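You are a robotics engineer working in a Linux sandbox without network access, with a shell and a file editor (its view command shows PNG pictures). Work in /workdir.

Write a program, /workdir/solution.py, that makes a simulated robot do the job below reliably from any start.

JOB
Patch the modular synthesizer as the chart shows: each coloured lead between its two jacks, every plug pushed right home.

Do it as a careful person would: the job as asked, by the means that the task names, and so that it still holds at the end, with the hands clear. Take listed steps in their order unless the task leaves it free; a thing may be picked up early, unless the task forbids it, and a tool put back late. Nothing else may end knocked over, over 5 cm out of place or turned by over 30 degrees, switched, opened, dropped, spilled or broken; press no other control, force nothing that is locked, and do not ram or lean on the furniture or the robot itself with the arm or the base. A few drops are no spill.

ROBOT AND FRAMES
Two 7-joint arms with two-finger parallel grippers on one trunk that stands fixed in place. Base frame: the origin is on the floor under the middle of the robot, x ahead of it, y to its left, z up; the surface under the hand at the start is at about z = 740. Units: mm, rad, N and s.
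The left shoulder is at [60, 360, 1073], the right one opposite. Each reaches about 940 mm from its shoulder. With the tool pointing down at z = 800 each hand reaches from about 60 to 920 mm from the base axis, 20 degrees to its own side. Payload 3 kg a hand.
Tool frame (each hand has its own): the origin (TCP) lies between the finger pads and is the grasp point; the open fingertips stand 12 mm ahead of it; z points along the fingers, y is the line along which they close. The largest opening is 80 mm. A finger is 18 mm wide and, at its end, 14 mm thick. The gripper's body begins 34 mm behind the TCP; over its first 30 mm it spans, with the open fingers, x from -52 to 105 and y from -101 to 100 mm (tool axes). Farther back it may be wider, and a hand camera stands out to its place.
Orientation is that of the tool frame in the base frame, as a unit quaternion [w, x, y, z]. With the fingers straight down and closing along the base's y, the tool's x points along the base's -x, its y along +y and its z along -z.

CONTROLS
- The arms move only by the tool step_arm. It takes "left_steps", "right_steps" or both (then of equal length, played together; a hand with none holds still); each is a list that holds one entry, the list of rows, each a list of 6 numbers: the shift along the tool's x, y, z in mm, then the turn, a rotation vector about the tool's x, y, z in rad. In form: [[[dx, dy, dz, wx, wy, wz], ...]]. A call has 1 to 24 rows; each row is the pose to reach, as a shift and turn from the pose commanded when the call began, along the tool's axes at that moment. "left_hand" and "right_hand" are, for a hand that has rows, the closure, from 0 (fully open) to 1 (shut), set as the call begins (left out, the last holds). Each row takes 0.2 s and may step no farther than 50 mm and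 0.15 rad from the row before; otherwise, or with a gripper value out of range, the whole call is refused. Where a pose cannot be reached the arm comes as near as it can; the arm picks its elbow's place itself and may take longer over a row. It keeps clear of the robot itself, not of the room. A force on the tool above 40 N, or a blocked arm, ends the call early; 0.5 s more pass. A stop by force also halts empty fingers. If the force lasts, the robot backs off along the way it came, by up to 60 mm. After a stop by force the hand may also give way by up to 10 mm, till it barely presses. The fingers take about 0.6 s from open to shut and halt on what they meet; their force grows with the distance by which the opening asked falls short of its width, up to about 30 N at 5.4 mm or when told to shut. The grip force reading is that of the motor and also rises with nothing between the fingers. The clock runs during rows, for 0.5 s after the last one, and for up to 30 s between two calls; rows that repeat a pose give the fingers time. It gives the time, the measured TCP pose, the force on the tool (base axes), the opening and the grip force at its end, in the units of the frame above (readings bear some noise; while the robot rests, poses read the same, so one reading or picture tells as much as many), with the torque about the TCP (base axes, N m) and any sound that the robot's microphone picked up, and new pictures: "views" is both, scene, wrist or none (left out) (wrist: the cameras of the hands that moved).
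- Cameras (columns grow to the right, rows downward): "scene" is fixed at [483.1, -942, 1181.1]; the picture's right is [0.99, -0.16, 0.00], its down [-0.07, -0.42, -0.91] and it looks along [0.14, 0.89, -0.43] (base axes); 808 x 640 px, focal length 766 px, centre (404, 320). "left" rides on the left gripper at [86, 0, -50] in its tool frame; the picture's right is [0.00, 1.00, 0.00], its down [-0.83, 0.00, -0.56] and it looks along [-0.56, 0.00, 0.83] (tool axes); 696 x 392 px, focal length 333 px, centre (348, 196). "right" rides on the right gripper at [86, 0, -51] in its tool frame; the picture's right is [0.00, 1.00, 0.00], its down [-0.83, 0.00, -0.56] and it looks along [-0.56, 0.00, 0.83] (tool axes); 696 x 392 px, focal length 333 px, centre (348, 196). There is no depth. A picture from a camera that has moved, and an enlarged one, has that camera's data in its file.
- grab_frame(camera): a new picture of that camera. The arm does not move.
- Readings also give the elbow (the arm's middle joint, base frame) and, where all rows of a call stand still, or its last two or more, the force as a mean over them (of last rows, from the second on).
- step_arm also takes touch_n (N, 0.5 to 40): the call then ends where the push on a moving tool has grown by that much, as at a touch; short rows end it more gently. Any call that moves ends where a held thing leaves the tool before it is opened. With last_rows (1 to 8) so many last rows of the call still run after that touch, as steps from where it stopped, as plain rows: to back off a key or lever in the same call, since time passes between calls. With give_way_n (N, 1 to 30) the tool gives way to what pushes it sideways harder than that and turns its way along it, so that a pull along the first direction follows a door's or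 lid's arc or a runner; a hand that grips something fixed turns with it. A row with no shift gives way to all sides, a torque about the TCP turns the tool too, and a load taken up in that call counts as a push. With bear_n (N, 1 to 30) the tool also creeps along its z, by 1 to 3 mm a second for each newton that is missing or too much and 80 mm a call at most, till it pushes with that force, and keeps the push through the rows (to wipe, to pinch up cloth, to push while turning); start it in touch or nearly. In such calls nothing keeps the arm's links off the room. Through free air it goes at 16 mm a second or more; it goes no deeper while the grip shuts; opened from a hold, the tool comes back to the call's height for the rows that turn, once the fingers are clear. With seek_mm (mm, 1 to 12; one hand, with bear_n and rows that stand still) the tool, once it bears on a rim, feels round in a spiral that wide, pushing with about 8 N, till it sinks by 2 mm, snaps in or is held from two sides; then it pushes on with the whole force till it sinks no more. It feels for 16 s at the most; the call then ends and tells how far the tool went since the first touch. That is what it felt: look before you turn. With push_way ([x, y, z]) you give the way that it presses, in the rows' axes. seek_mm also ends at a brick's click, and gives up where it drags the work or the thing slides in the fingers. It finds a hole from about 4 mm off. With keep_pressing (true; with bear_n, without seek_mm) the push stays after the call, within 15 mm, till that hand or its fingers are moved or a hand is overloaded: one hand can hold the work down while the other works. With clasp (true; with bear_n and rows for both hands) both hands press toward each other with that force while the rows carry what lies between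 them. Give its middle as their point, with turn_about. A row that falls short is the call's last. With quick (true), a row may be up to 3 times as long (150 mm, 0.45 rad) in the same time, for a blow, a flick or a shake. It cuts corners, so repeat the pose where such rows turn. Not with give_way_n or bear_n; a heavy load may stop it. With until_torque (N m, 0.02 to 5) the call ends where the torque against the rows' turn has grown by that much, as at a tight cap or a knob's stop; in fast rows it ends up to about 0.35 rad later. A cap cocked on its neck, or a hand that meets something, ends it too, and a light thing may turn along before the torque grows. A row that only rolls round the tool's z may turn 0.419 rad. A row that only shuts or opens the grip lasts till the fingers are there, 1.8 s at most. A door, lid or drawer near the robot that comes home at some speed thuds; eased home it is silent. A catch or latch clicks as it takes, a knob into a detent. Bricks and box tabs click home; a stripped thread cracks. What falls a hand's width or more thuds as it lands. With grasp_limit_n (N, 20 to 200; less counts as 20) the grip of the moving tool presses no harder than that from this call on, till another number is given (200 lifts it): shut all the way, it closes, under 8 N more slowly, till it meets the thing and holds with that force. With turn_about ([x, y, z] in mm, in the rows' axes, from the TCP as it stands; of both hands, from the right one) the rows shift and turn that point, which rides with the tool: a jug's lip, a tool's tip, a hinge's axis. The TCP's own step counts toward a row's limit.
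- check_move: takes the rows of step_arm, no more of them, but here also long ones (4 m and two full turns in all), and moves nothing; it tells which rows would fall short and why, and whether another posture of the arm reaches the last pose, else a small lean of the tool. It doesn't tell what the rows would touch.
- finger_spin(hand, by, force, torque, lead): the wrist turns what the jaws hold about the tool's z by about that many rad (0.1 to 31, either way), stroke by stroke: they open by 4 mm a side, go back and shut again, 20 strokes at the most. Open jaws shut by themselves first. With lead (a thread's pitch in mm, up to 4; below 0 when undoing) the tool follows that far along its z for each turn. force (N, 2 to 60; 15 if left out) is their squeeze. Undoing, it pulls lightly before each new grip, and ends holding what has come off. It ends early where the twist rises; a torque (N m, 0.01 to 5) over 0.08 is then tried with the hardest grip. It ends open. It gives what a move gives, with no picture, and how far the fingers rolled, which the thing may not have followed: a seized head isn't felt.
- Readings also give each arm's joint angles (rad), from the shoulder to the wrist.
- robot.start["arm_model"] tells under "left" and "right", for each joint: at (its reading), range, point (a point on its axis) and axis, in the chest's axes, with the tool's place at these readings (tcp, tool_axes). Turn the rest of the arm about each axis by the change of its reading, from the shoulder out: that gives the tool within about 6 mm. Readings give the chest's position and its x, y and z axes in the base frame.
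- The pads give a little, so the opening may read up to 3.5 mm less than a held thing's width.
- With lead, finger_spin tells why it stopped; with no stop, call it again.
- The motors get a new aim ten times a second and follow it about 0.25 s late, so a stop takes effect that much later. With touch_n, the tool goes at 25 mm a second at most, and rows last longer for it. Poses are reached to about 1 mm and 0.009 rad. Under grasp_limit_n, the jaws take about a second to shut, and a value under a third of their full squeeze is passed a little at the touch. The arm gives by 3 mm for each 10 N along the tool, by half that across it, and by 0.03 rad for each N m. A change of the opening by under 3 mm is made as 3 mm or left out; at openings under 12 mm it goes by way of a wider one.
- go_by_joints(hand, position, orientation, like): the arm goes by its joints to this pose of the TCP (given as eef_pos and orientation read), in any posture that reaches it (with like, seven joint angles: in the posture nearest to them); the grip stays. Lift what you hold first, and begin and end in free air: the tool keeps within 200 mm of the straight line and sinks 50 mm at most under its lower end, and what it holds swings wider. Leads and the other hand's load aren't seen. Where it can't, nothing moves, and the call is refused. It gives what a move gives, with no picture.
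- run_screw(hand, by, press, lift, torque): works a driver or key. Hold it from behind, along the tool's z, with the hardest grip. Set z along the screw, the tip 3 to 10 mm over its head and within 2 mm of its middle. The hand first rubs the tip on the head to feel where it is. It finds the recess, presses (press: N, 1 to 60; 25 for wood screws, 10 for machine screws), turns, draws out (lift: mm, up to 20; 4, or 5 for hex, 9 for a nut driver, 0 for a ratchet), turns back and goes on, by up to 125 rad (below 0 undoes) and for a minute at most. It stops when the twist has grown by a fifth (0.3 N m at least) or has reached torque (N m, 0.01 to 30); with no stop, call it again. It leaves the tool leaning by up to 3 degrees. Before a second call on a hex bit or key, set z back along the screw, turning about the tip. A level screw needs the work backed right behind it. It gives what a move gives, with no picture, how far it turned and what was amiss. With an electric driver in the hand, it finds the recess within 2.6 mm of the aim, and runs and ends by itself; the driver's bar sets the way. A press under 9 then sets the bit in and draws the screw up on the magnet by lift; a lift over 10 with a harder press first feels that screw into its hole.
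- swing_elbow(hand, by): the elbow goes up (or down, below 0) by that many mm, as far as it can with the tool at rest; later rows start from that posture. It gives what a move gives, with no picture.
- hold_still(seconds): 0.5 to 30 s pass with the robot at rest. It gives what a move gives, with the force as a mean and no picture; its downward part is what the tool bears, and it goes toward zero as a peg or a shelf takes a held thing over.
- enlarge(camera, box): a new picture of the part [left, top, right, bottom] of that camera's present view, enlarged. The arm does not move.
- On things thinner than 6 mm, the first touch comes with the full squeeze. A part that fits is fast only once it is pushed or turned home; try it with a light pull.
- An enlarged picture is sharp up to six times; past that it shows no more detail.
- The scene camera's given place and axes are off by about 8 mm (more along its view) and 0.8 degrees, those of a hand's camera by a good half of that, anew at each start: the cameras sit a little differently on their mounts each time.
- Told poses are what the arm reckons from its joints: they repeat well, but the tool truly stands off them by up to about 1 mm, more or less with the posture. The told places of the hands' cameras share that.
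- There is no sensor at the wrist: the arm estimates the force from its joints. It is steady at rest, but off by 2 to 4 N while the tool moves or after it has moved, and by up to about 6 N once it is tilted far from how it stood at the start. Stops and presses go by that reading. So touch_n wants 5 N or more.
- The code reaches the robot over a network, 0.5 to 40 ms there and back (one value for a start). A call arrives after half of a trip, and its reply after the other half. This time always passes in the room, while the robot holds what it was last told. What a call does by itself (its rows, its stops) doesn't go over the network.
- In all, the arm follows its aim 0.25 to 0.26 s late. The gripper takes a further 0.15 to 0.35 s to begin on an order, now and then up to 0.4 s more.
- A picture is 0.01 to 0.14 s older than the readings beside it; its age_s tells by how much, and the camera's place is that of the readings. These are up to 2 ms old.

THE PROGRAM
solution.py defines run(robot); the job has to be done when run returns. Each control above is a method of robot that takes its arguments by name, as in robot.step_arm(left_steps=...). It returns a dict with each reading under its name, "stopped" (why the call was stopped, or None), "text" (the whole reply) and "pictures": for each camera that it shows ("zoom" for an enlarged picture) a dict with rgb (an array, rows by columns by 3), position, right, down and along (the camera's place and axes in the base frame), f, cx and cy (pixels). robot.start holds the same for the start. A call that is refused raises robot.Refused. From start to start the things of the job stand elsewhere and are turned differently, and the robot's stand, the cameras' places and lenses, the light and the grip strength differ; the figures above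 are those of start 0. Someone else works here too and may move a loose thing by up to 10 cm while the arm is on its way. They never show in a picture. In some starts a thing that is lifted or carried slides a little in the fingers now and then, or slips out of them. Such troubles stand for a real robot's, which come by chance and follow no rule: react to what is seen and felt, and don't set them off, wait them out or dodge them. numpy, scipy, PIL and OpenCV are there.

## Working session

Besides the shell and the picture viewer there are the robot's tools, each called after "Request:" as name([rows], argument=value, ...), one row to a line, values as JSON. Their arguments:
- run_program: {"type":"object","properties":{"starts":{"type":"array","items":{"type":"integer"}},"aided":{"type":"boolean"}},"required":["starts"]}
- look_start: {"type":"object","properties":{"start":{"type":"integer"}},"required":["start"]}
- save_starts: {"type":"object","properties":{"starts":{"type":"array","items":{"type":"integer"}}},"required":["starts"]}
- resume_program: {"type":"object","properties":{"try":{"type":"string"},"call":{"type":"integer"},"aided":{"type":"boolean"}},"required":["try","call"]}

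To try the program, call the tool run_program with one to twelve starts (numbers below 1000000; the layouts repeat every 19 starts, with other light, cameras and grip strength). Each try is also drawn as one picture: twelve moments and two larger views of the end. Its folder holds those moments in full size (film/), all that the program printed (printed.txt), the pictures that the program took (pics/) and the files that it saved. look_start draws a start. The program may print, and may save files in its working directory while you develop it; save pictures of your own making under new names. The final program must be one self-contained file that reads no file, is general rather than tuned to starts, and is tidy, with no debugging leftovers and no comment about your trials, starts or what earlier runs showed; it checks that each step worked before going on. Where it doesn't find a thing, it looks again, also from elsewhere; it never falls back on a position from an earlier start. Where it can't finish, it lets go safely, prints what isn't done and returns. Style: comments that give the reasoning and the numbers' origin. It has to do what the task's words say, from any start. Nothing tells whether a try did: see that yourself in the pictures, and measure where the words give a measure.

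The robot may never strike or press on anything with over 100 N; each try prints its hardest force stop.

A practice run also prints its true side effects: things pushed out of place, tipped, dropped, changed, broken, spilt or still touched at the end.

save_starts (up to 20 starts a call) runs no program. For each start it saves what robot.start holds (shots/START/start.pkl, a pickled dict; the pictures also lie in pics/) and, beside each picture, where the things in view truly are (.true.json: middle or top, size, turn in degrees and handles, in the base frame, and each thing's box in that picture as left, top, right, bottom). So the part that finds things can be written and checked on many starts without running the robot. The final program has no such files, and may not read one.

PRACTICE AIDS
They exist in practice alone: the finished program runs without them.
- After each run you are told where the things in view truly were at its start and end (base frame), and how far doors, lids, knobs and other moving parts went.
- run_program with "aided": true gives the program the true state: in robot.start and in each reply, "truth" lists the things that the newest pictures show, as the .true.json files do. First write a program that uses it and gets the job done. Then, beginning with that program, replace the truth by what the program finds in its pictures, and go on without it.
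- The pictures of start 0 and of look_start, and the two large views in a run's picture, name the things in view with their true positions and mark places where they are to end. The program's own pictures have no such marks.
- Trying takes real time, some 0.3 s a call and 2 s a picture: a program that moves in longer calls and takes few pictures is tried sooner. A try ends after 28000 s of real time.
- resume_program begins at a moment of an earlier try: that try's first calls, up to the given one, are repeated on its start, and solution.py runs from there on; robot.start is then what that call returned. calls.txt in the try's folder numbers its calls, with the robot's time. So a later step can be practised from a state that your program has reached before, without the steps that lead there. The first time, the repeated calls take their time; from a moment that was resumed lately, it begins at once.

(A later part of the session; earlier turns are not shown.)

```bash
cd /workdir; cat src/a_head.py src/b_view.py src/f_hands.py src/g_scene.py
```

```text
"""Patch the modular synthesizer as its chart shows.

A plug lies on the table but has to go in upright, between neighbours 34 mm away, and only a hand
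that holds it from behind has room for that. So one hand (the giver) picks the plug up by its front
end and holds it out, and the other (the inserter) takes it along its axis and pushes it home.

Lengths are in mm, forces in N and angles in degrees; places are in the base frame unless said.
"""
import contextlib
import itertools

import cv2
import numpy as np
from scipy.optimize import least_squares
from scipy.spatial import cKDTree
from scipy.spatial.transform import Rotation

# The synthesizer, from the middle of its front row of jacks: x to its back, y to its left.
# The jacks stand on a 34 mm grid in two rows 36 mm apart, each in a dark ring.
JACKS = {
    "SEQ CLOCK": (0, 187), "SEQ GATE": (0, 153), "SEQ PITCH": (36, 187),
    "OSC PITCH": (36, 119), "OSC SINE": (36, 85), "OSC RAMP": (0, 85),
    "ENV GATE": (0, 51), "ENV OUT": (36, 17), "LFO SINE": (0, -17), "LFO SQUARE": (36, -51),
    "FILTER IN": (36, -85), "FILTER CUTOFF": (0, -85), "FILTER OUT": (0, -119),
    "AMP LEVEL": (36, -153), "AMP OUT": (36, -187), "AMP IN": (0, -187),
}
JACK_XY = np.array(list(JACKS.values()), float)
RING_RADIUS = 6.2
CASE_X, CASE_Y, CASE_HEIGHT, KNOBS_X = (-24.0, 112.0), 218.0, 52.0, 95.0
TABLE_Z = 740.0  # from the task; the panel's measured height refines it
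TABLE_FRONT = 345.0  # the table begins at this x at the latest

# A plug, measured back from the front face of its body: pin ahead, then body, sleeve and cord.
PIN, BODY, SLEEVE = 14.0, 26.0, 10.0
BODY_RADIUS, CORD_RADIUS, CORD_LENGTH = 5.45, 2.0, 296.0
HUES = {"red": 0, "orange": 24, "yellow": 47, "green": 138, "blue": 222, "purple": 270}

HANDS = ("left", "right")
OTHER = {"left": "right", "right": "left"}
SIDE = {"left": 1.0, "right": -1.0}
UP = np.array([0.0, 0.0, 1.0])
DOWN = np.diag([-1.0, 1.0, -1.0])  # fingers down, camera toward the robot


class Trouble(Exception):
    """A step did not work; the caller looks again and tries anew."""


# ---------------------------------------------------------------------------- geometry

def unit(v):
    v = np.asarray(v, float)
    return v / np.maximum(np.linalg.norm(v, axis=-1, keepdims=True), 1e-9)


def turn(axis, degrees):
    return Rotation.from_euler(axis, degrees, degrees=True).as_matrix()


def from_rotvec(vector):
    return Rotation.from_rotvec(vector).as_matrix()


def to_rotvec(matrix):
    return Rotation.from_matrix(matrix).as_rotvec()


def heading(v):
    return np.degrees(np.arctan2(v[1], v[0]))


def level(degrees):
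    """The level unit vector with this heading."""
    return turn("z", degrees)[:, 0]


def wrap(degrees):
    return (degrees + 180.0) % 360.0 - 180.0


def at_height(point, z):
    return np.array([point[0], point[1], z], float)


def upright(yaw, lean=0.0):
    """Fingers down, turned by yaw; a lean of 34 makes the hand's camera look straight down."""
    return turn("z", yaw) @ turn("y", lean) @ DOWN


# ---------------------------------------------------------------------------- pictures

class View:
    """A picture of a hand's camera, with the camera's place corrected by its mounting error."""

    def __init__(self, picture, hand, tool, mount, gain, solids=()):
        self.rgb = np.asarray(picture["rgb"]).astype(np.float32) / np.float32(gain)
        self.f = picture["f"]
        self.centre = np.array([picture["cx"], picture["cy"]]) - 0.5  # in array indices
        self.told_place = np.array(picture["position"], float)
        self.told_axes = np.array([picture[k] for k in ("right", "down", "along")], float).T
        self.hand, self.tool, self.solids = hand, tool, solids
        self.remount(mount)
        self._colours = None

    def remount(self, mount):
        """mount: the camera's shift (mm) and turn (rad) from its told place, in tool axes."""
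        axes = self.tool[1]
        self.place = self.told_place + axes @ mount[:3]
        self.axes = from_rotvec(axes @ mount[3:]) @ self.told_axes

    def project(self, points):
        local = (np.asarray(points, float) - self.place) @ self.axes
        return self.centre + self.f * local[..., :2] / np.maximum(local[..., 2:], 1.0)

    def ray(self, pixels):
        local = (np.asarray(pixels, float) - self.centre) / self.f
        return np.concatenate([local, np.ones_like(local[..., :1])], -1) @ self.axes.T

    def on_plane(self, pixels, z):
        ray = self.ray(pixels)
        return self.place + ray * (z - self.place[2]) / np.minimum(ray[..., 2:], -1e-3)

    def inside(self, points, margin=0):
        pixels = self.project(points)
        return np.all((pixels >= margin) & (pixels < np.array(self.rgb.shape[1::-1]) - margin), -1)

    def shows(self, points):
        """Which points are in the picture and not behind one of the solids (the hands)."""
        shown = self.inside(points, 3)
        for place, axes, low, high in self.solids:
            eye = (self.place - place) @ axes
            way = (points - place) @ axes - eye
            way = np.where(np.abs(way) < 1e-6, 1e-6, way)
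            near, far = np.sort([(low - eye) / way, (high - eye) / way], axis=0)
            shown &= np.maximum(near.max(-1), 0.1) > np.minimum(far.min(-1), 1.0)
        return shown

    def sample(self, image, points, outside=0.0):
        """The values of an image of this view at the points' pixels."""
        pixels = np.clip(self.project(points), -9, 9999).astype(np.float32)
        rows = pixels if pixels.ndim == 3 else pixels.reshape(-1, 1, 2)
        values = cv2.remap(image, rows, None, cv2.INTER_LINEAR, borderValue=float(outside))
        return values.reshape(pixels.shape[:-1])

    def brightness(self):
        return np.log(self.rgb.mean(2) + 8.0)

    def mask(self, colour=None):
        """1 where the picture shows this lead colour (any of them if None), else 0."""
        if self._colours is None:
            rgb = cv2.GaussianBlur(self.rgb, (0, 0), 0.6)
            hue = cv2.cvtColor(rgb, cv2.COLOR_RGB2HSV)[..., 0]
            off = np.abs(wrap(hue[..., None] - np.float32(list(HUES.values()))))
            # Leads are 0.5 to 0.85 saturated; half of that marks their edge. The 12 keeps the
            # grain of dark parts from passing as colour.
            strength = np.ptp(rgb, axis=2) / (rgb.max(2) + 12.0)
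            needed = np.float32([0.42, 0.45, 0.42, 0.27, 0.33, 0.25])[off.argmin(2)]
            self._colours = np.where((strength > needed) & (off.min(2) < 25), off.argmin(2), -1)
        if colour is None:
            return np.float32(self._colours >= 0)
        return np.float32(self._colours == list(HUES).index(colour))


def white_balance(rgb):
    """Table and panel fill most of a picture from above, and they are nearly grey."""
    pixels = np.asarray(rgb, float).reshape(-1, 3)
    pixels = pixels[pixels.mean(1) >= np.median(pixels.mean(1))]
    return np.median(pixels / np.maximum(pixels.mean(1, keepdims=True), 1.0), axis=0)


def grid(x_range, y_range, z, step=1.0):
    x, y = np.meshgrid(np.arange(*x_range, step), np.arange(*y_range, step), indexing="ij")
    return np.stack([x, y, np.full_like(x, z, float)], -1)


def circle(count):
    angles = np.arange(count) * 2 * np.pi / count
    return np.stack([np.cos(angles), np.sin(angles), np.zeros(count)], -1)


# ---------------------------------------------------------------------------- the arms

FINGERTIP = 12.0  # ahead of the TCP
HOME_FORCE = 18.0  # takes a plug that has snapped in to its stop; it slides in the pads at about 23


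def hand_boxes(opening):
    """The gripper as boxes (low, high) in tool axes: fingers, their cranks, body, box, camera."""
    gap = opening / 2
    boxes = [((-9, gap, -12), (9, gap + 14, 12)), ((-11, gap + 4, -36), (11, gap + 28, -8))]
    boxes += [((low[0], -high[1], low[2]), (high[0], -low[1], high[2])) for low, high in boxes]
    boxes += [((-24, -101, -46), (24, 101, -34)), ((-33, -103, -110), (33, 103, -46)),
              ((-52, -22, -110), (-30, 22, -48)), ((68, -17, -70), (106, 17, -34))]
    return np.array(boxes, float)


UNDERSIDE = np.vstack([np.linspace((x, low[1], high[2]), (x, high[1], high[2]), 25)
                       for low, high in hand_boxes(40) for x in np.linspace(low[0], high[0], 5)])


class Chain:
    """One arm's joints, from the robot's model of it."""

    def __init__(self, start, hand):
        model = start["arm_model"][hand]
        self.home, self.limits = np.array(model["at"]), np.transpose(model["range"])
        self.points = np.vstack([model["point"], model["tcp"]]) + start["chest position"]
        self.hinges, self.axes = unit(model["axis"]), np.transpose(model["tool_axes"])

    def tool(self, angles):
        place, turned = self.points[0], np.eye(3)
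        turns = from_rotvec(self.hinges * (angles - self.home)[:, None])
        for own, link in zip(turns, np.diff(self.points, axis=0)):
            turned = turned @ own
            place = place + turned @ link
        return place, turned @ self.axes

    def elbow_up(self, place, axes):
        """Joint angles for a pose with the upper arm hardly rolled: the elbow is then up and in."""
        def misses(angles):
            tool = self.tool(angles)
            return [*(tool[0] - place), *300 * to_rotvec(tool[1] @ axes.T), 20 * (angles[2] - 0.25)]

        return least_squares(misses, self.home, bounds=self.limits).x


class Arms:
    """The robot's controls in terms of poses in the base frame."""

    def __init__(self, robot):
        self.robot, self.state, self.heard = robot, dict(robot.start), []
        self.wall = 500.0  # the y of the wall on the left; taken as near till it has been seen
        self.strain = {}  # for a hand that presses, how far its aim lies beyond where it stands
        self.mount = {hand: np.zeros(6) for hand in HANDS}
        self.gain = {hand: np.ones(3) for hand in HANDS}
        self.lens = {hand: self.view(hand, robot.start["pictures"][hand]) for hand in HANDS}
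        self.chain = {hand: Chain(robot.start, hand) for hand in HANDS}
        self.shoulder = {hand: self.chain[hand].points[0] for hand in HANDS}

    def call(self, control, **arguments):
        reply = getattr(self.robot, control)(**arguments)
        self.state.update(reply)
        self.heard += [line for line in reply["text"].splitlines() if line.startswith("heard")]
        return reply

    def count(self, sound):
        """How often this sound has been heard so far."""
        return sum(sound in line for line in self.heard)

    def pose(self, hand):
        w, x, y, z = self.state[hand + "_orientation"]
        place = np.array(self.state[hand + "_eef_pos"], float)
        return place, Rotation.from_quat([x, y, z, w]).as_matrix()

    def force(self, hand):
        return np.array(self.state[hand + "_wrist_force"], float)

    def opening(self, hand):
        return self.state[hand + "_opening"]

    def view(self, hand, picture):
        solids = [(*self.pose(other), low - 1, high + 1) for other in HANDS
                  for low, high in hand_boxes(self.opening(other))[:7 if other == hand else 8]]
        return View(picture, hand, self.pose(hand), self.mount[hand], self.gain[hand], solids)

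    def look(self, hand, at=None, width=None):
        """A picture of the hand's camera; with at, an enlarged one about width mm wide there."""
        if at is None:
            return self.view(hand, self.call("grab_frame", camera=hand)["pictures"][hand])
        lens = self.lens[hand]
        lens.remount(self.mount[hand])
        place, axes = self.pose(hand)
        point = lens.tool[0] + lens.tool[1] @ ((at - place) @ axes)
        depth = max((point - lens.place) @ lens.axes[:, 2], 1.0)
        return self.enlarge(hand, lens.project(point), width * lens.f / depth)

    def enlarge(self, hand, pixel, width):
        size = np.array(self.lens[hand].rgb.shape[1::-1])
        half = size * np.clip(width / size[0], 1 / 6, 0.95) / 2
        middle = np.clip(pixel, half, size - half)
        box = [int(round(side)) for side in (*(middle - half), *(middle + half))]
        return self.view(hand, self.call("enlarge", camera=hand, box=box)["pictures"]["zoom"])

    def attitude(self, hand, place, axes):
        """An orientation as a tilt from straight down and a twist that the last joint can follow.

        That joint turns 164 degrees either way from where the camera points 45 degrees outward of
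        the shoulder, so the twist is counted from there. Also returns how far off that it is.
        """
        sine = np.cross(-UP, axes[:, 2])
        tilt = unit(sine) * np.arctan2(np.linalg.norm(sine), -axes[2, 2])
        twist = heading(-(from_rotvec(tilt).T @ axes)[:, 0])
        middle = heading(place - 207 * axes[:, 2] - self.shoulder[hand]) - 45 * SIDE[hand]
        return tilt, middle + wrap(twist - middle), abs(wrap(twist - middle))

    def spare_reach(self, hand, place, axes):
        """How many mm the pose lies inside the hand's reach; below 0 if it can't be taken.

        From the arm's model: the wrist is 207 mm behind the TCP and 88 mm off the tool's axis, and
        the elbow lets it be 215 to 719 mm from the shoulder.
        """
        to_flange = place - 207 * axes[:, 2] - self.shoulder[hand]
        outward = unit(to_flange - (to_flange @ axes[:, 2]) * axes[:, 2])
        span = np.linalg.norm(to_flange - 88 * outward)
        return min(712 - span, span - 250, 3 * (156 - self.attitude(hand, place, axes)[2]))

    def within_reach(self, hand, place, axes=None):
        """The place, drawn toward the shoulder as far as the hand needs; axes None keeps them."""
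        place, axes = np.array(place, float), self.pose(hand)[1] if axes is None else axes
        while np.linalg.norm(place - 207 * axes[:, 2] - self.shoulder[hand]) > 760:
            place += 10 * unit(self.shoulder[hand] - place)
        return place

    def move(self, goals, speed=200.0, opening=None, **options):
        """Take hands along straight lines to goals, {hand: (place, axes)}; axes None keeps them.

        Returns whether the move was ended by the touch that the options asked for.
        """
        paths, rows = {}, 1.0
        self.relax(*goals)
        for hand, (place, axes) in goals.items():
            start, start_axes = self.pose(hand)
            tilt, twist, _ = self.attitude(hand, start, start_axes)
            end = self.attitude(hand, place, start_axes if axes is None else axes)
            shift, swing, spin = place - start, end[0] - tilt, end[1] - twist
            if axes is None or abs(wrap(spin)) < 8:
                spin = wrap(spin)
            paths[hand] = (start, shift, tilt, swing, twist, spin)
            rows = max(rows, np.linalg.norm(shift) / (0.2 * speed),
                       np.hypot(np.linalg.norm(swing), np.radians(spin)) / 0.125)
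        calls = int(np.ceil(rows / 21))
        count = int(np.ceil(rows / calls))
        # Easing in and out keeps a hanging lead from swinging, and the last picture sharp.
        shares = np.cumsum([0.3, 0.7] + [1.0] * (count - 2) + [0.7, 0.3] if count > 1 else [1.0])
        for part in range(calls):
            steps = {}
            for hand, (start, shift, tilt, swing, twist, spin) in paths.items():
                place, axes = self.pose(hand)
                steps[hand] = [
                    [*(start + s * shift - place) @ axes,
                     *to_rotvec(axes.T @ from_rotvec(tilt + s * swing) @ upright(twist + s * spin))]
                    for s in (part + shares / shares[-1]) / calls]
            if self.step(steps, opening, **options):
                return True
            # The forearm touches the wall with the elbow 90 mm from it. Up is also in.
            if "left" in goals and self.state["left_elbow"][1] > max(self.wall - 150, 400):
                self.call("swing_elbow", hand="left", by=150)
        for hand, (place, _) in goals.items():
            if np.linalg.norm(self.pose(hand)[0] - place) > 15:
                raise Trouble(f"the {hand} hand fell short of its goal")
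        return False

    def step(self, steps, opening=None, pressing=False, **options):
        """Play rows, {hand: rows}. Returns whether they were ended by a touch that was expected."""
        for hand, rows in steps.items():
            options[hand + "_steps"] = [np.array(rows, float).tolist()]
            if opening is not None:
                options[hand + "_hand"] = float(1 - opening / 80)
        stopped = self.call("step_arm", **options)["stopped"]
        # Hard on hard, a touch can peak at the force limit before it is felt.
        if stopped and not ("force on the tool" in stopped and (pressing or "touch_n" in options)):
            raise Trouble(f"a move was {stopped}")
        return bool(stopped)

    def go(self, hand, place, axes=None, **options):
        return self.move({hand: (np.array(place, float), axes)}, **options)

    def by_joints(self, hand, place, axes, angles):
        """Go to a pose by the joints, in the posture nearest to angles. Returns whether it did."""
        x, y, z, w = Rotation.from_matrix(axes).as_quat()
        try:
            reply = self.call("go_by_joints", hand=hand, position=list(place),
                              orientation=[w, x, y, z], like=list(angles))
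        except self.robot.Refused:
            log("NOTE refused")
            return False
        if reply["stopped"]:
            raise Trouble(f"a move was {reply['stopped']}")
        return True

    def unwind(self, hand, place, axes):
        """Go to a pose with the elbow up: a straight move that tilts the hand swings it outward."""
        self.relax(hand)
        start, goal = self.state[hand + "_joint angles"], self.chain[hand].elbow_up(place, axes)
        lowest = min(self.pose(hand)[0][2], place[2]) - 20
        if self.by_joints(hand, place, axes, goal):
            return
        # A long way round for the wrist may be refused whole, yet be taken in parts.
        for angles in np.linspace(start, goal, 4)[1:3]:
            between = self.chain[hand].tool(angles)
            if between[0][2] > lowest:
                self.by_joints(hand, *between, angles)
        if not self.by_joints(hand, place, axes, goal):
            self.go(hand, place, axes, speed=150)

    def touch_down(self, hand, place):
        """Down to a place just above something hard, and slowly on; either part ends at a touch."""
        if not (self.go(hand, place + 2.5 * UP, speed=18, touch_n=6)
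                or self.go(hand, place - 1.5 * UP, speed=4, touch_n=6)):
            self.strain[hand] = min(place[2] - 1.5 - self.pose(hand)[0][2], 0) * UP

    def grip(self, hand, opening):
        self.relax(hand)
        for _ in range(3):
            with contextlib.suppress(Trouble):  # a jolt as the pads meet something halts them
                self.step({hand: [np.zeros(6)] * 2}, opening)
                break
        return self.opening(hand)

    def press(self, hand, force, travel, unloaded):
        """Push straight down till the force has grown by that much from its unloaded reading.

        The push ends early if the hand sinks by more than travel, and stays till the hand is next
        moved. The arm gives about 1 mm to 2 N, but aslant, and the side force that comes of it
        would jam a plug; so each step also goes a little with the side force.
        """
        start, axes = self.pose(hand)
        aim, snaps = start + self.strain.get(hand, 0), self.count("snap")
        for _ in range(25):
            load = self.force(hand) - unloaded
            missing = (force if self.count("snap") == snaps else HOME_FORCE) - load[2]
            if missing < 0 or start[2] - self.pose(hand)[0][2] > travel:
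                break
            shift = np.append(0.2 * load[:2], -np.clip((14 - load[2]) / 3, 1.5, 3.5))
            self.strain.pop(hand, None)  # a stop by force takes the strain away
            if self.step({hand: [[*shift @ axes, 0, 0, 0]] * 2}, pressing=True):
                break
            aim += shift
            self.strain[hand] = aim - self.pose(hand)[0]

    def relax(self, *hands):
        for hand in set(hands) & set(self.strain):
            back = -self.strain.pop(hand) @ self.pose(hand)[1]
            self.step({hand: [[*share * back, 0, 0, 0] for share in (0.5, 1.0)]})


# ---------------------------------------------------------------------------- the loose leads

class Scene:
    """What views from above show of the leads: the places each covers, and its lying plugs."""

    def __init__(self, views, panel, begun):
        self.views, self.panel, self.begun = views, panel, begun
        self.on_table, self.on_panel, self._plugs = {}, {}, {}
        for colour in HUES:
            low, high = [], []
            for view in views:
                pixels = np.argwhere(view.mask(colour))[:, ::-1]
                rays = np.array([view.on_plane(pixels, z) for z in
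                                 np.linspace(panel.table + CORD_RADIUS, panel.z + CORD_RADIUS, 6)])
                gaps = panel.distance(rays)
                low.append(rays[0][(gaps.min(0) > 3) & panel.in_work_area(rays[0])])
                high.append(rays[-1][gaps[-1] < -16])  # inside the cheeks, which are brown
            self.on_table[colour], self.on_panel[colour] = np.vstack(low), np.vstack(high)

    def plugs(self, colour):
        """The lead's plugs that lie on the table or the panel, each as it fits best in a view."""
        if colour not in self._plugs:
            panel, distinct = self.panel, []
            found = [plug for view in self.views for plug in find_plugs(view, colour, panel.table)
                     if panel.distance(plug.front) > 0 and panel.in_work_area(plug.front)]
            if self.lies_on_panel(colour):
                found += [plug for view in self.views for plug in find_plugs(view, colour, panel.z)
                          if panel.distance(plug.front) < -16 and plug.match > 0.75]
            for plug in sorted(found, key=lambda plug: -plug.match):
                if all(np.linalg.norm(plug.middle - known.middle) > 18 for known in distinct):
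                    distinct.append(plug)
            self._plugs[colour] = distinct[:2]
        return self._plugs[colour]

    def lies_on_panel(self, colour):
        """Whether a loose lead shows on the panel with 100 pixels, which is 30 mm of cord."""
        return colour not in self.begun and len(self.on_panel[colour]) > 100

    def room(self, colour, points):
        """How near the other leads come to the points; more than 40 mm counts as 40."""
        others = np.vstack([self.on_table[other] for other in HUES if other != colour])
        if len(others) < 5:
            return 40.0
        # The fifth nearest, since single pixels may be grain.
        gaps = cKDTree(others[:, :2]).query(np.atleast_2d(points)[:, :2], 5)[0][:, -1]
        return min(gaps.min(), 40.0)

    def in_own_way(self, colour, grasp):
        """How surely (0 to 1) another part of the same lead lies under or between the fingers."""
        offsets = self.on_table[colour] - grasp.point
        along, across = np.abs(offsets @ grasp.way), np.abs(offsets @ np.cross(UP, grasp.way))
        # Seen aslant, the part itself looks up to 6 mm wider; a plug's pin shows no colour.
        length, own = (10 + PIN, BODY_RADIUS + 6) if grasp.plug else (10, CORD_RADIUS + 5)
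        beside = np.sort(across[(along < length) & (across > own)])
        if colour in self.begun or len(beside) <= 12:  # pixels: 3 mm of cord
            return 0.0
        return np.clip((grasp.opening / 2 + 15 - beside[12]) / 4, 0, 1)

    def curl(self, colour, plug):
        """1 if the lead's other plug lies left of where this one points, -1 if right, else 0."""
        return sum(np.sign(np.cross(plug.way, other.middle - plug.middle)[2])
                   for other in self.plugs(colour) if other is not plug)

    def meets_case(self, colour):
        """Whether the lead comes so close to the case that it may run on underneath."""
        return (self.panel.distance(self.on_table[colour]) < 12).sum() > 3


def find_wall(view, z):
    """The y at which the table ends on the left; a wall stands there, within the elbow's reach."""
    x = view.place[0]  # the camera looks straight down
    points = grid((x - 100, x + 60), (470, 700), z, 2.0)
    profile = np.median(view.sample(view.brightness(), points), axis=0)
    profile = profile[view.inside(points, 2).all(0)]
    steps = np.abs(profile[4:] - profile[:-4])
    return points[0, steps.argmax() + 2 if steps.max() > 0.1 else len(profile) - 1, 1]


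def cord_near(points, point):
    """The middle and the way of the stretch of cord within 12 mm of point, or None."""
    near = points[np.linalg.norm(points - point, axis=1) < 12]
    if len(near) < 12:
        return None
    _, spread, ways = np.linalg.svd(near - near.mean(0), full_matrices=False)
    return (near.mean(0), ways[0]) if spread[0] > 1.8 * spread[1] else None


class Grasp:
    """Fingers down round a point of a lead over a floor; the camera's side then points along way.

    A skew turns the hand away from that. It needs a wider opening, and the closing jaws then turn
    the lead into line.
    """

    def __init__(self, hand, point, way, skew, floor, radius):
        self.hand, self.skew, self.floor = hand, skew, floor
        self.plug, self.back, self.giving = None, None, False
        self.point, self.way = np.array(point, float), unit(at_height(way, 0))
        # The hand leans with a tipped plug, up to where its camera comes near the table.
        slope = np.degrees(np.arcsin(way[2]))
        self.axes = upright(heading(-self.way) + skew, np.clip(slope, -15, 15) * (abs(slope) > 6))
        self.opening = 2 * radius + 9.5 + 22 * np.tan(np.radians(abs(skew)))
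        z, lowest = point[2] - radius + FINGERTIP, floor + np.abs(self.axes[2]) @ [9, 0, FINGERTIP]
        self.hovers = z > lowest + 3
        z = z if self.hovers else lowest
        self.place = point + self.axes[:, 2] / self.axes[2, 2] * (z - point[2])

    def footprint(self):
        half = self.opening / 2 + 14
        return self.place + grid((-9, 10), (-half, half + 1), 0, 3).reshape(-1, 3) @ self.axes.T


class PlugGrasp(Grasp):
    """A grasp so far back from a plug's front; facing is 1 with the camera on the pin's side."""

    def __init__(self, hand, plug, back, facing, skew, floor):
        point = plug.front - back * plug.way
        super().__init__(hand, point, facing * plug.way, skew, floor, BODY_RADIUS)
        self.plug, self.back, self.facing = plug, back, facing
        self.giving = back < BODY / 4  # the rest of the body is left for the other hand

    def moved_to(self, plug, skew):
        return PlugGrasp(self.hand, plug, self.back, self.facing, skew, self.floor)


class CordGrasp(Grasp):
    """A grasp round the cord; end is the nearest plug, if one was seen."""

    def __init__(self, hand, point, way, skew, floor, end):
        super().__init__(hand, point, way, skew, floor, CORD_RADIUS)
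        self.end = end

    def moved_to(self, plug, skew):
        # Held up to 120 mm from its plug, the cord stays slack and the hand off the case.
        back = min(np.linalg.norm(self.end.front - self.point), 70)
        point = at_height(plug.front - back * plug.way, self.point[2])
        facing = np.copysign(1, (self.end.middle - self.point) @ self.way)
        return CordGrasp(self.hand, point, facing * plug.way, skew, self.floor, plug)
```

```bash
cd /workdir; sed -n 1,430p src/h_job.py
```

```text
# ---------------------------------------------------------------------------- the job

# The giver's fingers, 18 mm wide, cover this much of a plug's body; the inserter's tips stop
# 4.5 mm short of them, which is more than the two arms' errors together.
GIVER_COVER, FINGER_GAP = 8.5, 4.5
OFFER_TILT = 40.0  # of the offered plug from the vertical: both wrists stay well inside their range
TAKE_LEAN = 10.0  # of the inserter from the plug's axis: keeps its camera off the giver's body
HANG = 345.0  # over the table, a lead held by one plug hangs free
GIVER_SKEWS = (0, 15, -15, 30, -30)  # with more, the plug would end up too far along the pads
HOLD_SKEWS = (0, 20, -20, 40, -40, 55, -55, 68, -68)  # the last takes nearly the full opening
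ROUNDS, TRIES_PER_LEAD = 70, 14


def stray(inserter, curl):
    """By how many degrees a lead's second plug comes to lie off the line along which it is trailed.

    The cord keeps about half of the bend in which it lay, and handing it over twists it a little.
    """
    return 12 * SIDE[inserter] - 20 * curl


class Job:
    def __init__(self, robot):
        self.arms = Arms(robot)
        self.panel = self.plan = self.chart = self.scene = None
        self.seated = set()  # the jacks that have their plug
        self.colour = self.holder = self.grasp = None  # the lead in work, who has it, from where
        self.freed = set()  # the leads that have been lifted, and so are not under the case
        self.tries = dict.fromkeys(HUES, 0)  # rounds spent on each lead; two do it
        self.curl = dict.fromkeys(HUES, 0)  # to which side each lead was bent when it was taken up
        self.unplugged = dict.fromkeys(HUES, 0)
        self.tight = set()  # the jacks whose plugs would not come out again
        self.missed = []  # the grasps that led to nothing since the last that did
        self.relaid = 0  # how often a lead was laid anew since the last plug went in
        self.chance = np.random.default_rng(0)
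        self.doubt = False  # whether a plug that counts as in may not be
        self.checked = False  # whether the last look at the plugs found them all home

    # ------------------------------------------------------------------------ looking

    def look_from(self, place, yaw, lean, panel=None):
        """Both hands look from one pose, mirrored, if they reach it; yaw turns them outward."""
        origin, axes = (panel.origin, panel.axes) if panel else (np.zeros(3), np.eye(3))
        goals = {hand: (origin + axes @ np.multiply(place, [1, SIDE[hand], 1]),
                        axes @ upright(-SIDE[hand] * yaw, lean)) for hand in HANDS}
        goals = {hand: goals[hand] for hand in HANDS
                 if self.arms.spare_reach(hand, *goals[hand]) > 0}
        if goals:
            self.arms.move(goals, 230, opening=0)  # shut fingers hide least
        return [self.arms.look(hand) for hand in goals]

    def find_panel(self):
        """Find the jacks' pattern, then fit it and the cameras' mounts from nearer by."""
        arms, z = self.arms, TABLE_Z + CASE_HEIGHT
        rings = np.empty((0, 3))
        for place, lean in (((680, 200, 1030), 34), ((660, 150, 980), 10), ((540, 150, 980), 25),
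                            ((720, 250, 980), 10)):
            for view in self.look_from(place, 0, lean):
                arms.gain[view.hand] = arms.gain[view.hand] * white_balance(view.rgb)
                rings = np.vstack([rings, find_rings(view, z, (400, 950), (-450, 450))])
            panel = match_panel(rings, z)
            if panel:
                break
        else:
            raise Trouble("the synthesizer was not found")
        # Different turns and leans are what tell a camera's mounting error from the panel's place.
        views = [view for pose in (((-40, 160, 110), 0, -10), ((10, 160, 130), 0, 30),
                                   ((10, 160, 120), 85, 10), ((10, 160, 140), 170, 30),
                                   ((30, 170, 110), 170, -5))
                 for view in self.look_from(*pose, panel)]
        for _ in range(2):  # with the mounts roughly known, rings farther off are recognised too
            panel, mounts, misfit = calibrate(views, panel)
        if misfit > 0.5:  # pixels
            raise Trouble("the pictures of the panel do not agree")
        self.panel, self.plan, arms.mount = panel, panel_plan(views, panel), mounts

    def find_chart(self):
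        """Read the chart: a reading with every colour stands, any other must come out twice."""
        readings = []
        # The chart leans on a stand behind the case; leaning back, the cameras look ahead at it.
        for place, lean in (((-130, 160, 390), -22), ((-130, 200, 330), -30),
                            ((-60, 150, 350), -15)):
            for view in self.look_from(place, 5, lean, self.panel):
                tiles = [self.arms.enlarge(view.hand, (column, 225), 278)
                         for column in (170, 348, 526)]
                chart = read_chart(tiles)
                if chart and (len(chart) == len(HUES) or chart in readings):
                    self.chart = chart
                    return
                readings.append(chart)
        raise Trouble("the chart could not be read")

    def survey(self, colours):
        """Look over the table, from more and more places until each lead has shown a plug."""
        arms, views = self.arms, []
        x = np.clip(self.panel.origin[0] - 50, 560, 680)
        for number, pose in enumerate((((x, 260, 1050), 0, 34), ((620, 260, 1050), 0, 0),
                                       ((440, 160, 1050), 0, 34), ((640, 330, 1000), 80, 25))):
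            views += self.look_from(*pose)
            if number == 0:
                self.panel = track_panel(views, self.panel, self.plan)
                if self.scene is None:
                    arms.wall = find_wall(views[0], self.panel.table)
            begun = [colour for colour in self.chart if self.anchor(colour) is not None]
            self.scene = Scene(views, self.panel, begun)
            shown = [len(self.scene.plugs(colour)) for colour in colours]
            wanted = [len(self.open_jacks(colour)) if number == 0 else 1 for colour in colours]
            if np.all(np.array(shown) >= wanted):
                break

    # ------------------------------------------------------------------------ planning

    def open_jacks(self, colour):
        return [jack for jack in self.chart[colour] if jack not in self.seated]

    def anchor(self, colour):
        """The jack that holds one plug of this lead, or None."""
        return next((jack for jack in self.chart[colour] if jack in self.seated), None)

    def pinned(self, colour):
        return colour not in self.freed and self.scene.meets_case(colour)

    def whim(self, colour):
        """A random cost for a lead that resists, so that one vain choice is not made for ever."""
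        return self.chance.random() * np.clip(self.tries[colour] - 2, 0, 3)

    def clear(self, place, axes, gap=7):
        """Whether a hand on the table keeps off the wall, the case and the plugs that are in."""
        panel = self.panel
        if place[1] > self.arms.wall - 125:  # the forearm bulges that far
            return False
        if place[2] > panel.z and panel.distance(place) < 0:
            return panel.local(place)[0] < KNOBS_X - 30
        points = place + UNDERSIDE @ axes.T
        low = points[points[:, 2] < panel.z + BODY + SLEEVE + 10]
        to_plugs = np.linalg.norm((low[:, None] - panel.jacks[list(self.seated)])[..., :2], axis=2)
        return (np.all(panel.distance(points[points[:, 2] < panel.z + 7]) > gap)
                and np.all(to_plugs > gap + BODY_RADIUS))

    def grasp_cost(self, colour, grasp):
        """The lower the better; infinite if the hand can't get there.

        Costs are scaled so that 2.5 is worth the extra round that laying a lead anew takes.
        """
        hand, place, axes = grasp.hand, grasp.place, grasp.axes
        if (min(self.arms.spare_reach(hand, place + rise * UP, axes) for rise in (0, 80)) < 5
                or not self.clear(place, axes)):
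            return np.inf
        crowded = np.clip(6 - self.scene.room(colour, grasp.footprint()), 0, 4)
        crowded += 6 * self.scene.in_own_way(colour, grasp)
        missed = sum(np.linalg.norm(grasp.point - other.point) < 30 and grasp.back == other.back
                     for other in self.missed)
        cramped = max(place[1] - self.arms.wall + 180, -SIDE[hand] * place[1] - 60, 0)
        return abs(grasp.skew) / 20 + crowded + 3 * missed + cramped / 100

    def insertion_axes(self, hand, jack, cord_heading, way, spare=0):
        """How the hand best stands over a jack with the plug upright, or None if it can't.

        The cord leaves the fingers on the side away from the camera and should point to where the
        rest of the lead is. way is the plug's axis in the tool.
        """
        sine = np.cross(way, UP)
        lean = from_rotvec(unit(sine) * np.arcsin(np.linalg.norm(sine)))
        place = self.panel.jacks[jack] + 25 * UP
        best = (np.inf, None)
        for yaw in range(-180, 180, 10):
            axes = upright(yaw) @ lean
            off = abs(self.arms.attitude(hand, place, axes)[1] - cord_heading)
            if self.arms.spare_reach(hand, place, axes) > spare and off < best[0]:
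                best = (off, axes)
        return best[1]

    def cord_heading(self, hand, jack, anchor):
        """Where a plug's cord should point: to the robot, or just in front of the other plug."""
        if anchor is None:
            return -SIDE[hand] * 180
        toward = heading(self.panel.jacks[anchor] - self.panel.jacks[jack])
        return toward + 30 * np.sign(toward)

    def best_way(self, colour, plugs, jacks, anchor):
        """The cheapest (cost, grasp, jack) that brings one of the plugs into one of the jacks."""
        best = (np.inf, None, None)
        for inserter, jack in itertools.product(HANDS, jacks):
            # The plug sits aslant in the hand, which adds reach; count on 7 of the 10 degrees.
            ways = [turn("y", -lean)[:, 2] for lean in (0, 7)]
            tight, too_far = (self.insertion_axes(inserter, jack, 0, way, 5) is None
                              for way in ways)
            if too_far:
                continue
            # Working from the inserter's own side across, the cord trails behind its hand. And
            # from the front row, a first plug leaves more cord to reach the open table.
            other, = set(self.chart[colour]) - {jack}
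            outward = SIDE[inserter] * (JACK_XY[jack, 1] - JACK_XY[other, 1]) > 0
            awkward = (1.5 * tight + 0.5 * (outward != (anchor is None)) + 0.5 * self.whim(colour)
                       + 0.3 * (anchor is None and JACK_XY[jack, 0] > 0))
            for plug, skew in itertools.product(plugs, GIVER_SKEWS):
                floor = self.panel.floor(plug.front)
                grasp = PlugGrasp(OTHER[inserter], plug, GIVER_COVER - 9, 1, skew, floor)
                cost = self.grasp_cost(colour, grasp) + awkward + 1 - plug.match
                if anchor is None:
                    cost += abs(stray(inserter, self.scene.curl(colour, plug))) / 40
                best = min(best, (cost, grasp, jack), key=lambda way: way[0])
        return best

    def best_hold(self, colour):
        """The cheapest (cost, grasp) that gets hold of the lead at all, by plug or by cord."""
        grasps = [PlugGrasp(hand, plug, BODY / 2, facing, skew, self.panel.floor(plug.front))
                  for plug in self.scene.plugs(colour) for hand in HANDS for facing in (1, -1)
                  for skew in HOLD_SKEWS]
        best = min(((self.grasp_cost(colour, grasp), grasp) for grasp in grasps),
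                   key=lambda hold: hold[0], default=(np.inf, None))
        plugs, anchored = self.scene.plugs(colour), self.anchor(colour) is not None
        if best[0] < 2 or (anchored and not plugs):
            return best
        on_table, on_panel = self.scene.on_table[colour], self.scene.on_panel[colour]
        for points in [on_table] if anchored else [on_table, on_panel]:
            for point in points[::len(points) // 60 + 1]:
                stretch, floor = cord_near(points, point), self.panel.floor(point)
                end = min(plugs, key=lambda plug: np.linalg.norm(plug.middle - point), default=None)
                to_end = np.linalg.norm(end.middle - point) if end else 70
                if not stretch or to_end < 30 or (anchored and to_end > 107):
                    continue
                # Held by its middle, a lead would come down with its plugs side by side.
                awkward = 2 + abs(to_end - 70) / 50 + 2 * (floor > self.panel.table)
                for hand, sign, skew in itertools.product(HANDS, (1, -1), HOLD_SKEWS):
                    grasp = CordGrasp(hand, stretch[0], sign * stretch[1], skew, floor, end)
                    if abs(skew) / 20 + awkward < best[0]:
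                        best = min(best, (self.grasp_cost(colour, grasp) + awkward, grasp),
                                   key=lambda hold: hold[0])
        return best

    def landing(self, colour, anchor, hold=None):
        """The best place for a lead's loose plug while its other plug is in the jack anchor.

        There a giver can get it and, if given, the grasp hold can lay it down.
        """
        other, = set(self.chart[colour]) - {anchor}
        best = (np.inf, None)
        for angle in np.arange(-40, 41, 10) + 180 + self.panel.yaw:
            # The cord goes 50 mm up from the plug and 130 down, which leaves this much to lie flat.
            front = self.panel.jacks[anchor] + (215 if hold else 195) * level(angle)
            way = level(angle if hold else angle - 23 * self.curl[colour])
            plug = Plug(at_height(front, self.panel.table + BODY_RADIUS), way)
            line = plug.front - np.arange(-40, 61, 10)[:, None] * way
            cost = (min(self.best_way(colour, [plug], [other], anchor)[0], 9) + self.whim(colour)
                    + abs(angle - 180 - self.panel.yaw) / 25 - self.scene.room(colour, line) / 10)
            if hold:
                cost += min(self.grasp_cost(colour, hold.moved_to(plug, 0)), 20)
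            best = min(best, (cost, plug), key=lambda landing: landing[0])
        return best[1]

    def choose(self, colours):
        """The lead to do next, with (grasp, jack); jack is None if it must be laid anew first.

        Loops hang forward over the front row, so that row is filled first. A lead that lies on the
        panel or under the case goes before all, and one with another lead across its plugs waits.
        """
        plans = []
        for colour in colours:
            anchor = self.anchor(colour)
            cost, grasp, jack = self.best_way(colour, self.scene.plugs(colour),
                                              self.open_jacks(colour), anchor)
            if cost > 2.5:
                hold_cost, hold = self.best_hold(colour)
                hold_cost += 2 * self.relaid
                if hold_cost + 2.5 < cost:
                    cost, grasp, jack = hold_cost + 0.5, hold, None
            if cost > 8 and anchor is not None and anchor not in self.tight:
                grasp = None
            cost += 1.5 * sum(JACK_XY[jack, 0] > 0 for jack in self.chart[colour])
            cost += 0.7 * max(self.tries[colour] - 2, 0)
            cost -= 6 * self.scene.lies_on_panel(colour) + 2 * self.pinned(colour)
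            plans.append((cost, colour, grasp, jack))
        return min(plans, key=lambda plan: plan[0])[1:]

    # ------------------------------------------------------------------------ picking up

    def park(self, hand):
        """Get an empty hand out of the other's way."""
        place = np.array([430, min(self.arms.wall - 170, 440) if hand == "left" else -470, 1150])
        if np.linalg.norm(self.arms.pose(hand)[0] - place) > 20:
            self.arms.unwind(hand, place, upright(0, 10))

    def rise(self, hand, z):
        """Straight up out of whatever is round the fingers, then on to the height z."""
        arms = self.arms
        place = arms.pose(hand)[0]
        arms.go(hand, place + 45 * UP, speed=90)
        arms.go(hand, arms.within_reach(hand, at_height(place, z)), speed=150)

    def aim(self, colour, grasp):
        """Look from both sides of the grasp and correct it: the lead may have been moved since."""
        arms, hand, views = self.arms, grasp.hand, []
        for side in (-35, 35):
            place = grasp.place + 70 * UP + side * grasp.axes[:, 1]
            arms.go(hand, arms.within_reach(hand, place, grasp.axes), grasp.axes,
                    opening=grasp.opening)
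            views.append(arms.look(hand))
        # Seen from nearer by, the lead may call for a little more or less skew.
        skews = [grasp.skew] + [skew for skew in (GIVER_SKEWS if grasp.giving else HOLD_SKEWS)
                                if 0 < abs(skew - grasp.skew) <= 20]
        if grasp.plug:
            plug = locate_plug(views, colour, grasp.plug, grasp.floor)
            options = [grasp.moved_to(plug, skew) for skew in skews if plug]
            log("    aimed", plug and (plug.front, plug.way * 57, round(plug.match, 2), grasp.hovers))
        else:
            points = [view.on_plane(np.argwhere(view.mask(colour))[:, ::-1], grasp.point[2])
                      for view in views]
            stretch = cord_near(np.vstack(points), grasp.point)
            options = [CordGrasp(hand, stretch[0], grasp.way, skew, grasp.floor, grasp.end)
                       for skew in skews if stretch]
        if not options:
            raise Trouble(f"the {colour} lead is not where it was")
        for option in options:
            pose = option.place, option.axes
            if self.clear(*pose, 3) and arms.spare_reach(hand, *pose) > -15:
                return option
        raise Trouble(f"the {colour} lead is too close to the case")

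    def straddle(self, colour, grasp):
        """Bring the open fingers down, one on each side of the lead.

        If one of them lands on something, as on the lead's other plug, they come down in front of
        the pin instead and slide back along the plug, which pushes its neighbour away.
        """
        arms, hand = self.arms, grasp.hand
        past_pin = grasp.back + PIN + 9 + 8 if grasp.plug else None  # half a finger, and 8 to spare
        for run_up in (0, past_pin, past_pin + 25) if grasp.plug else (0,):
            grasp = self.aim(colour, grasp)
            place = grasp.place + (run_up and run_up * unit(at_height(grasp.plug.way, 0)))
            if not self.clear(place, grasp.axes, 3):
                break
            arms.go(hand, place + 45 * UP, grasp.axes, speed=110, opening=grasp.opening)
            arms.go(hand, place + 15 * UP, speed=80)
            arms.touch_down(hand, place + 1.5 * grasp.hovers * UP)
            z = arms.pose(hand)[0][2]
            if z < place[2] + 2.4:  # on a cord it would be 4 mm
                if run_up:
                    arms.go(hand, at_height(place, z + 1.2), speed=25)
                    arms.go(hand, at_height(grasp.place, z + 1.2), speed=30)
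                return grasp
        raise Trouble(f"the fingers find no room beside the {colour} lead")

    def pick(self, colour, grasp):
        """Take hold of a lead, and lift it unless its other plug is in. Returns the grasp made."""
        arms, hand = self.arms, grasp.hand
        self.park(OTHER[hand])
        arms.go(hand, grasp.place + 190 * UP, grasp.axes)  # over the loops that stand on the panel
        self.missed.append(grasp)
        grasp = self.straddle(colour, grasp)
        width = arms.grip(hand, 0)
        if not (8.5 if grasp.plug else 0.7) < width < 12.5:
            arms.grip(hand, grasp.opening)
            raise Trouble(f"the fingers closed to {width:.1f} mm, which is not the {colour} lead")
        self.holder, self.grasp = hand, grasp
        if self.pinned(colour) and grasp.floor < self.panel.z - 10:
            self.draw_out(colour, grasp)
        self.freed.add(colour)
        if self.anchor(colour) is None:
            self.lift(hand)
        return grasp

    def holding_spot(self, hand, beside):
        """Where a hand can press the case down, 200 mm clear of the other, which is at beside.

        That is behind the jacks or between their rows, on a seam of the 68 mm modules.
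        """
        panel = self.panel
        for x, y in itertools.product((65, 18), (0, 68, 136)):
            spot = panel.place([x, SIDE[hand] * y, FINGERTIP])
            if (SIDE[hand] * (spot[1] - beside[1]) > 200
                    and self.arms.spare_reach(hand, spot, upright(panel.yaw)) > 10
                    and all(np.linalg.norm(spot - panel.jacks[jack]) > 34 for jack in self.seated)):
                return spot
        return None

    def hold_case(self, hand, spot):
        """Press the case down with 14 N, which is nearly three times what a cord drags it with."""
        arms, axes = self.arms, upright(self.panel.yaw)
        if np.linalg.norm(arms.pose(hand)[0] - spot) > 30:
            arms.go(hand, arms.within_reach(hand, spot + 150 * UP, axes), axes, opening=14)
        for _ in range(3):
            arms.go(hand, spot + 12 * UP, speed=90)
            unloaded = arms.force(hand)
            arms.touch_down(hand, spot)
            arms.press(hand, 14, 6, unloaded)
            if arms.force(hand)[2] > unloaded[2] + 9:
                return
        raise Trouble("the case could not be held down")

    def way_out(self, grasp):
        """Where to pull a lead to from under the case: low, and along its plug lest it slip."""
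        hand, start = grasp.hand, grasp.place + 14 * UP  # over the other leads' plugs
        away = heading(grasp.way) if grasp.plug and grasp.way[0] < 0 else 180
        best = (-np.inf, start)
        for swerve in (0, 15, -15, 30, -30, 50, -50):
            # Pulled by one end, a loop 130 mm deep needs twice that.
            for length in range(20, 261, 20):
                place = start + length * level(away + swerve)
                if not (self.clear(place, grasp.axes) and place[0] > 260
                        and min(SIDE[hand] * start[1] - 20, 40) < SIDE[hand] * place[1] < 520
                        and self.arms.spare_reach(hand, place, grasp.axes) > -30):
                    break
                best = max(best, (length - abs(swerve), place), key=lambda pull: pull[0])
        return best[1]

    def draw_out(self, colour, grasp):
        """Draw a lead out from under the case and up. The case rolls on it unless it is held."""
        arms, hand, helper = self.arms, grasp.hand, OTHER[grasp.hand]
        unloaded, spot, jolted = arms.force(hand), self.holding_spot(helper, grasp.place), True
        out = self.way_out(grasp)
        goals = [(grasp.place + 14 * UP, 60), (out, 90), (self.above(hand, out), 150)]
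        for _ in range(7):
            if spot is not None and jolted:
                self.hold_case(helper, spot)
            # The case rocks on the cord, and a jolt ends both the pull and the hold.
            jolted = arms.go(hand, goals[0][0], speed=goals[0][1], pressing=True)
            goals = goals if jolted else goals[1:]
            if not goals:
                break
        if goals or arms.force(hand)[2] < unloaded[2] - 7:
            raise Trouble(f"the {colour} lead is caught under the case")
        self.withdraw(helper)

    def above(self, hand, place):
        """Where a lead that is taken up at this place hangs free."""
        y = SIDE[hand] * np.clip(SIDE[hand] * place[1], -80, 450)
        return self.arms.within_reach(hand, (max(place[0], 420), y, self.panel.table + HANG))
```

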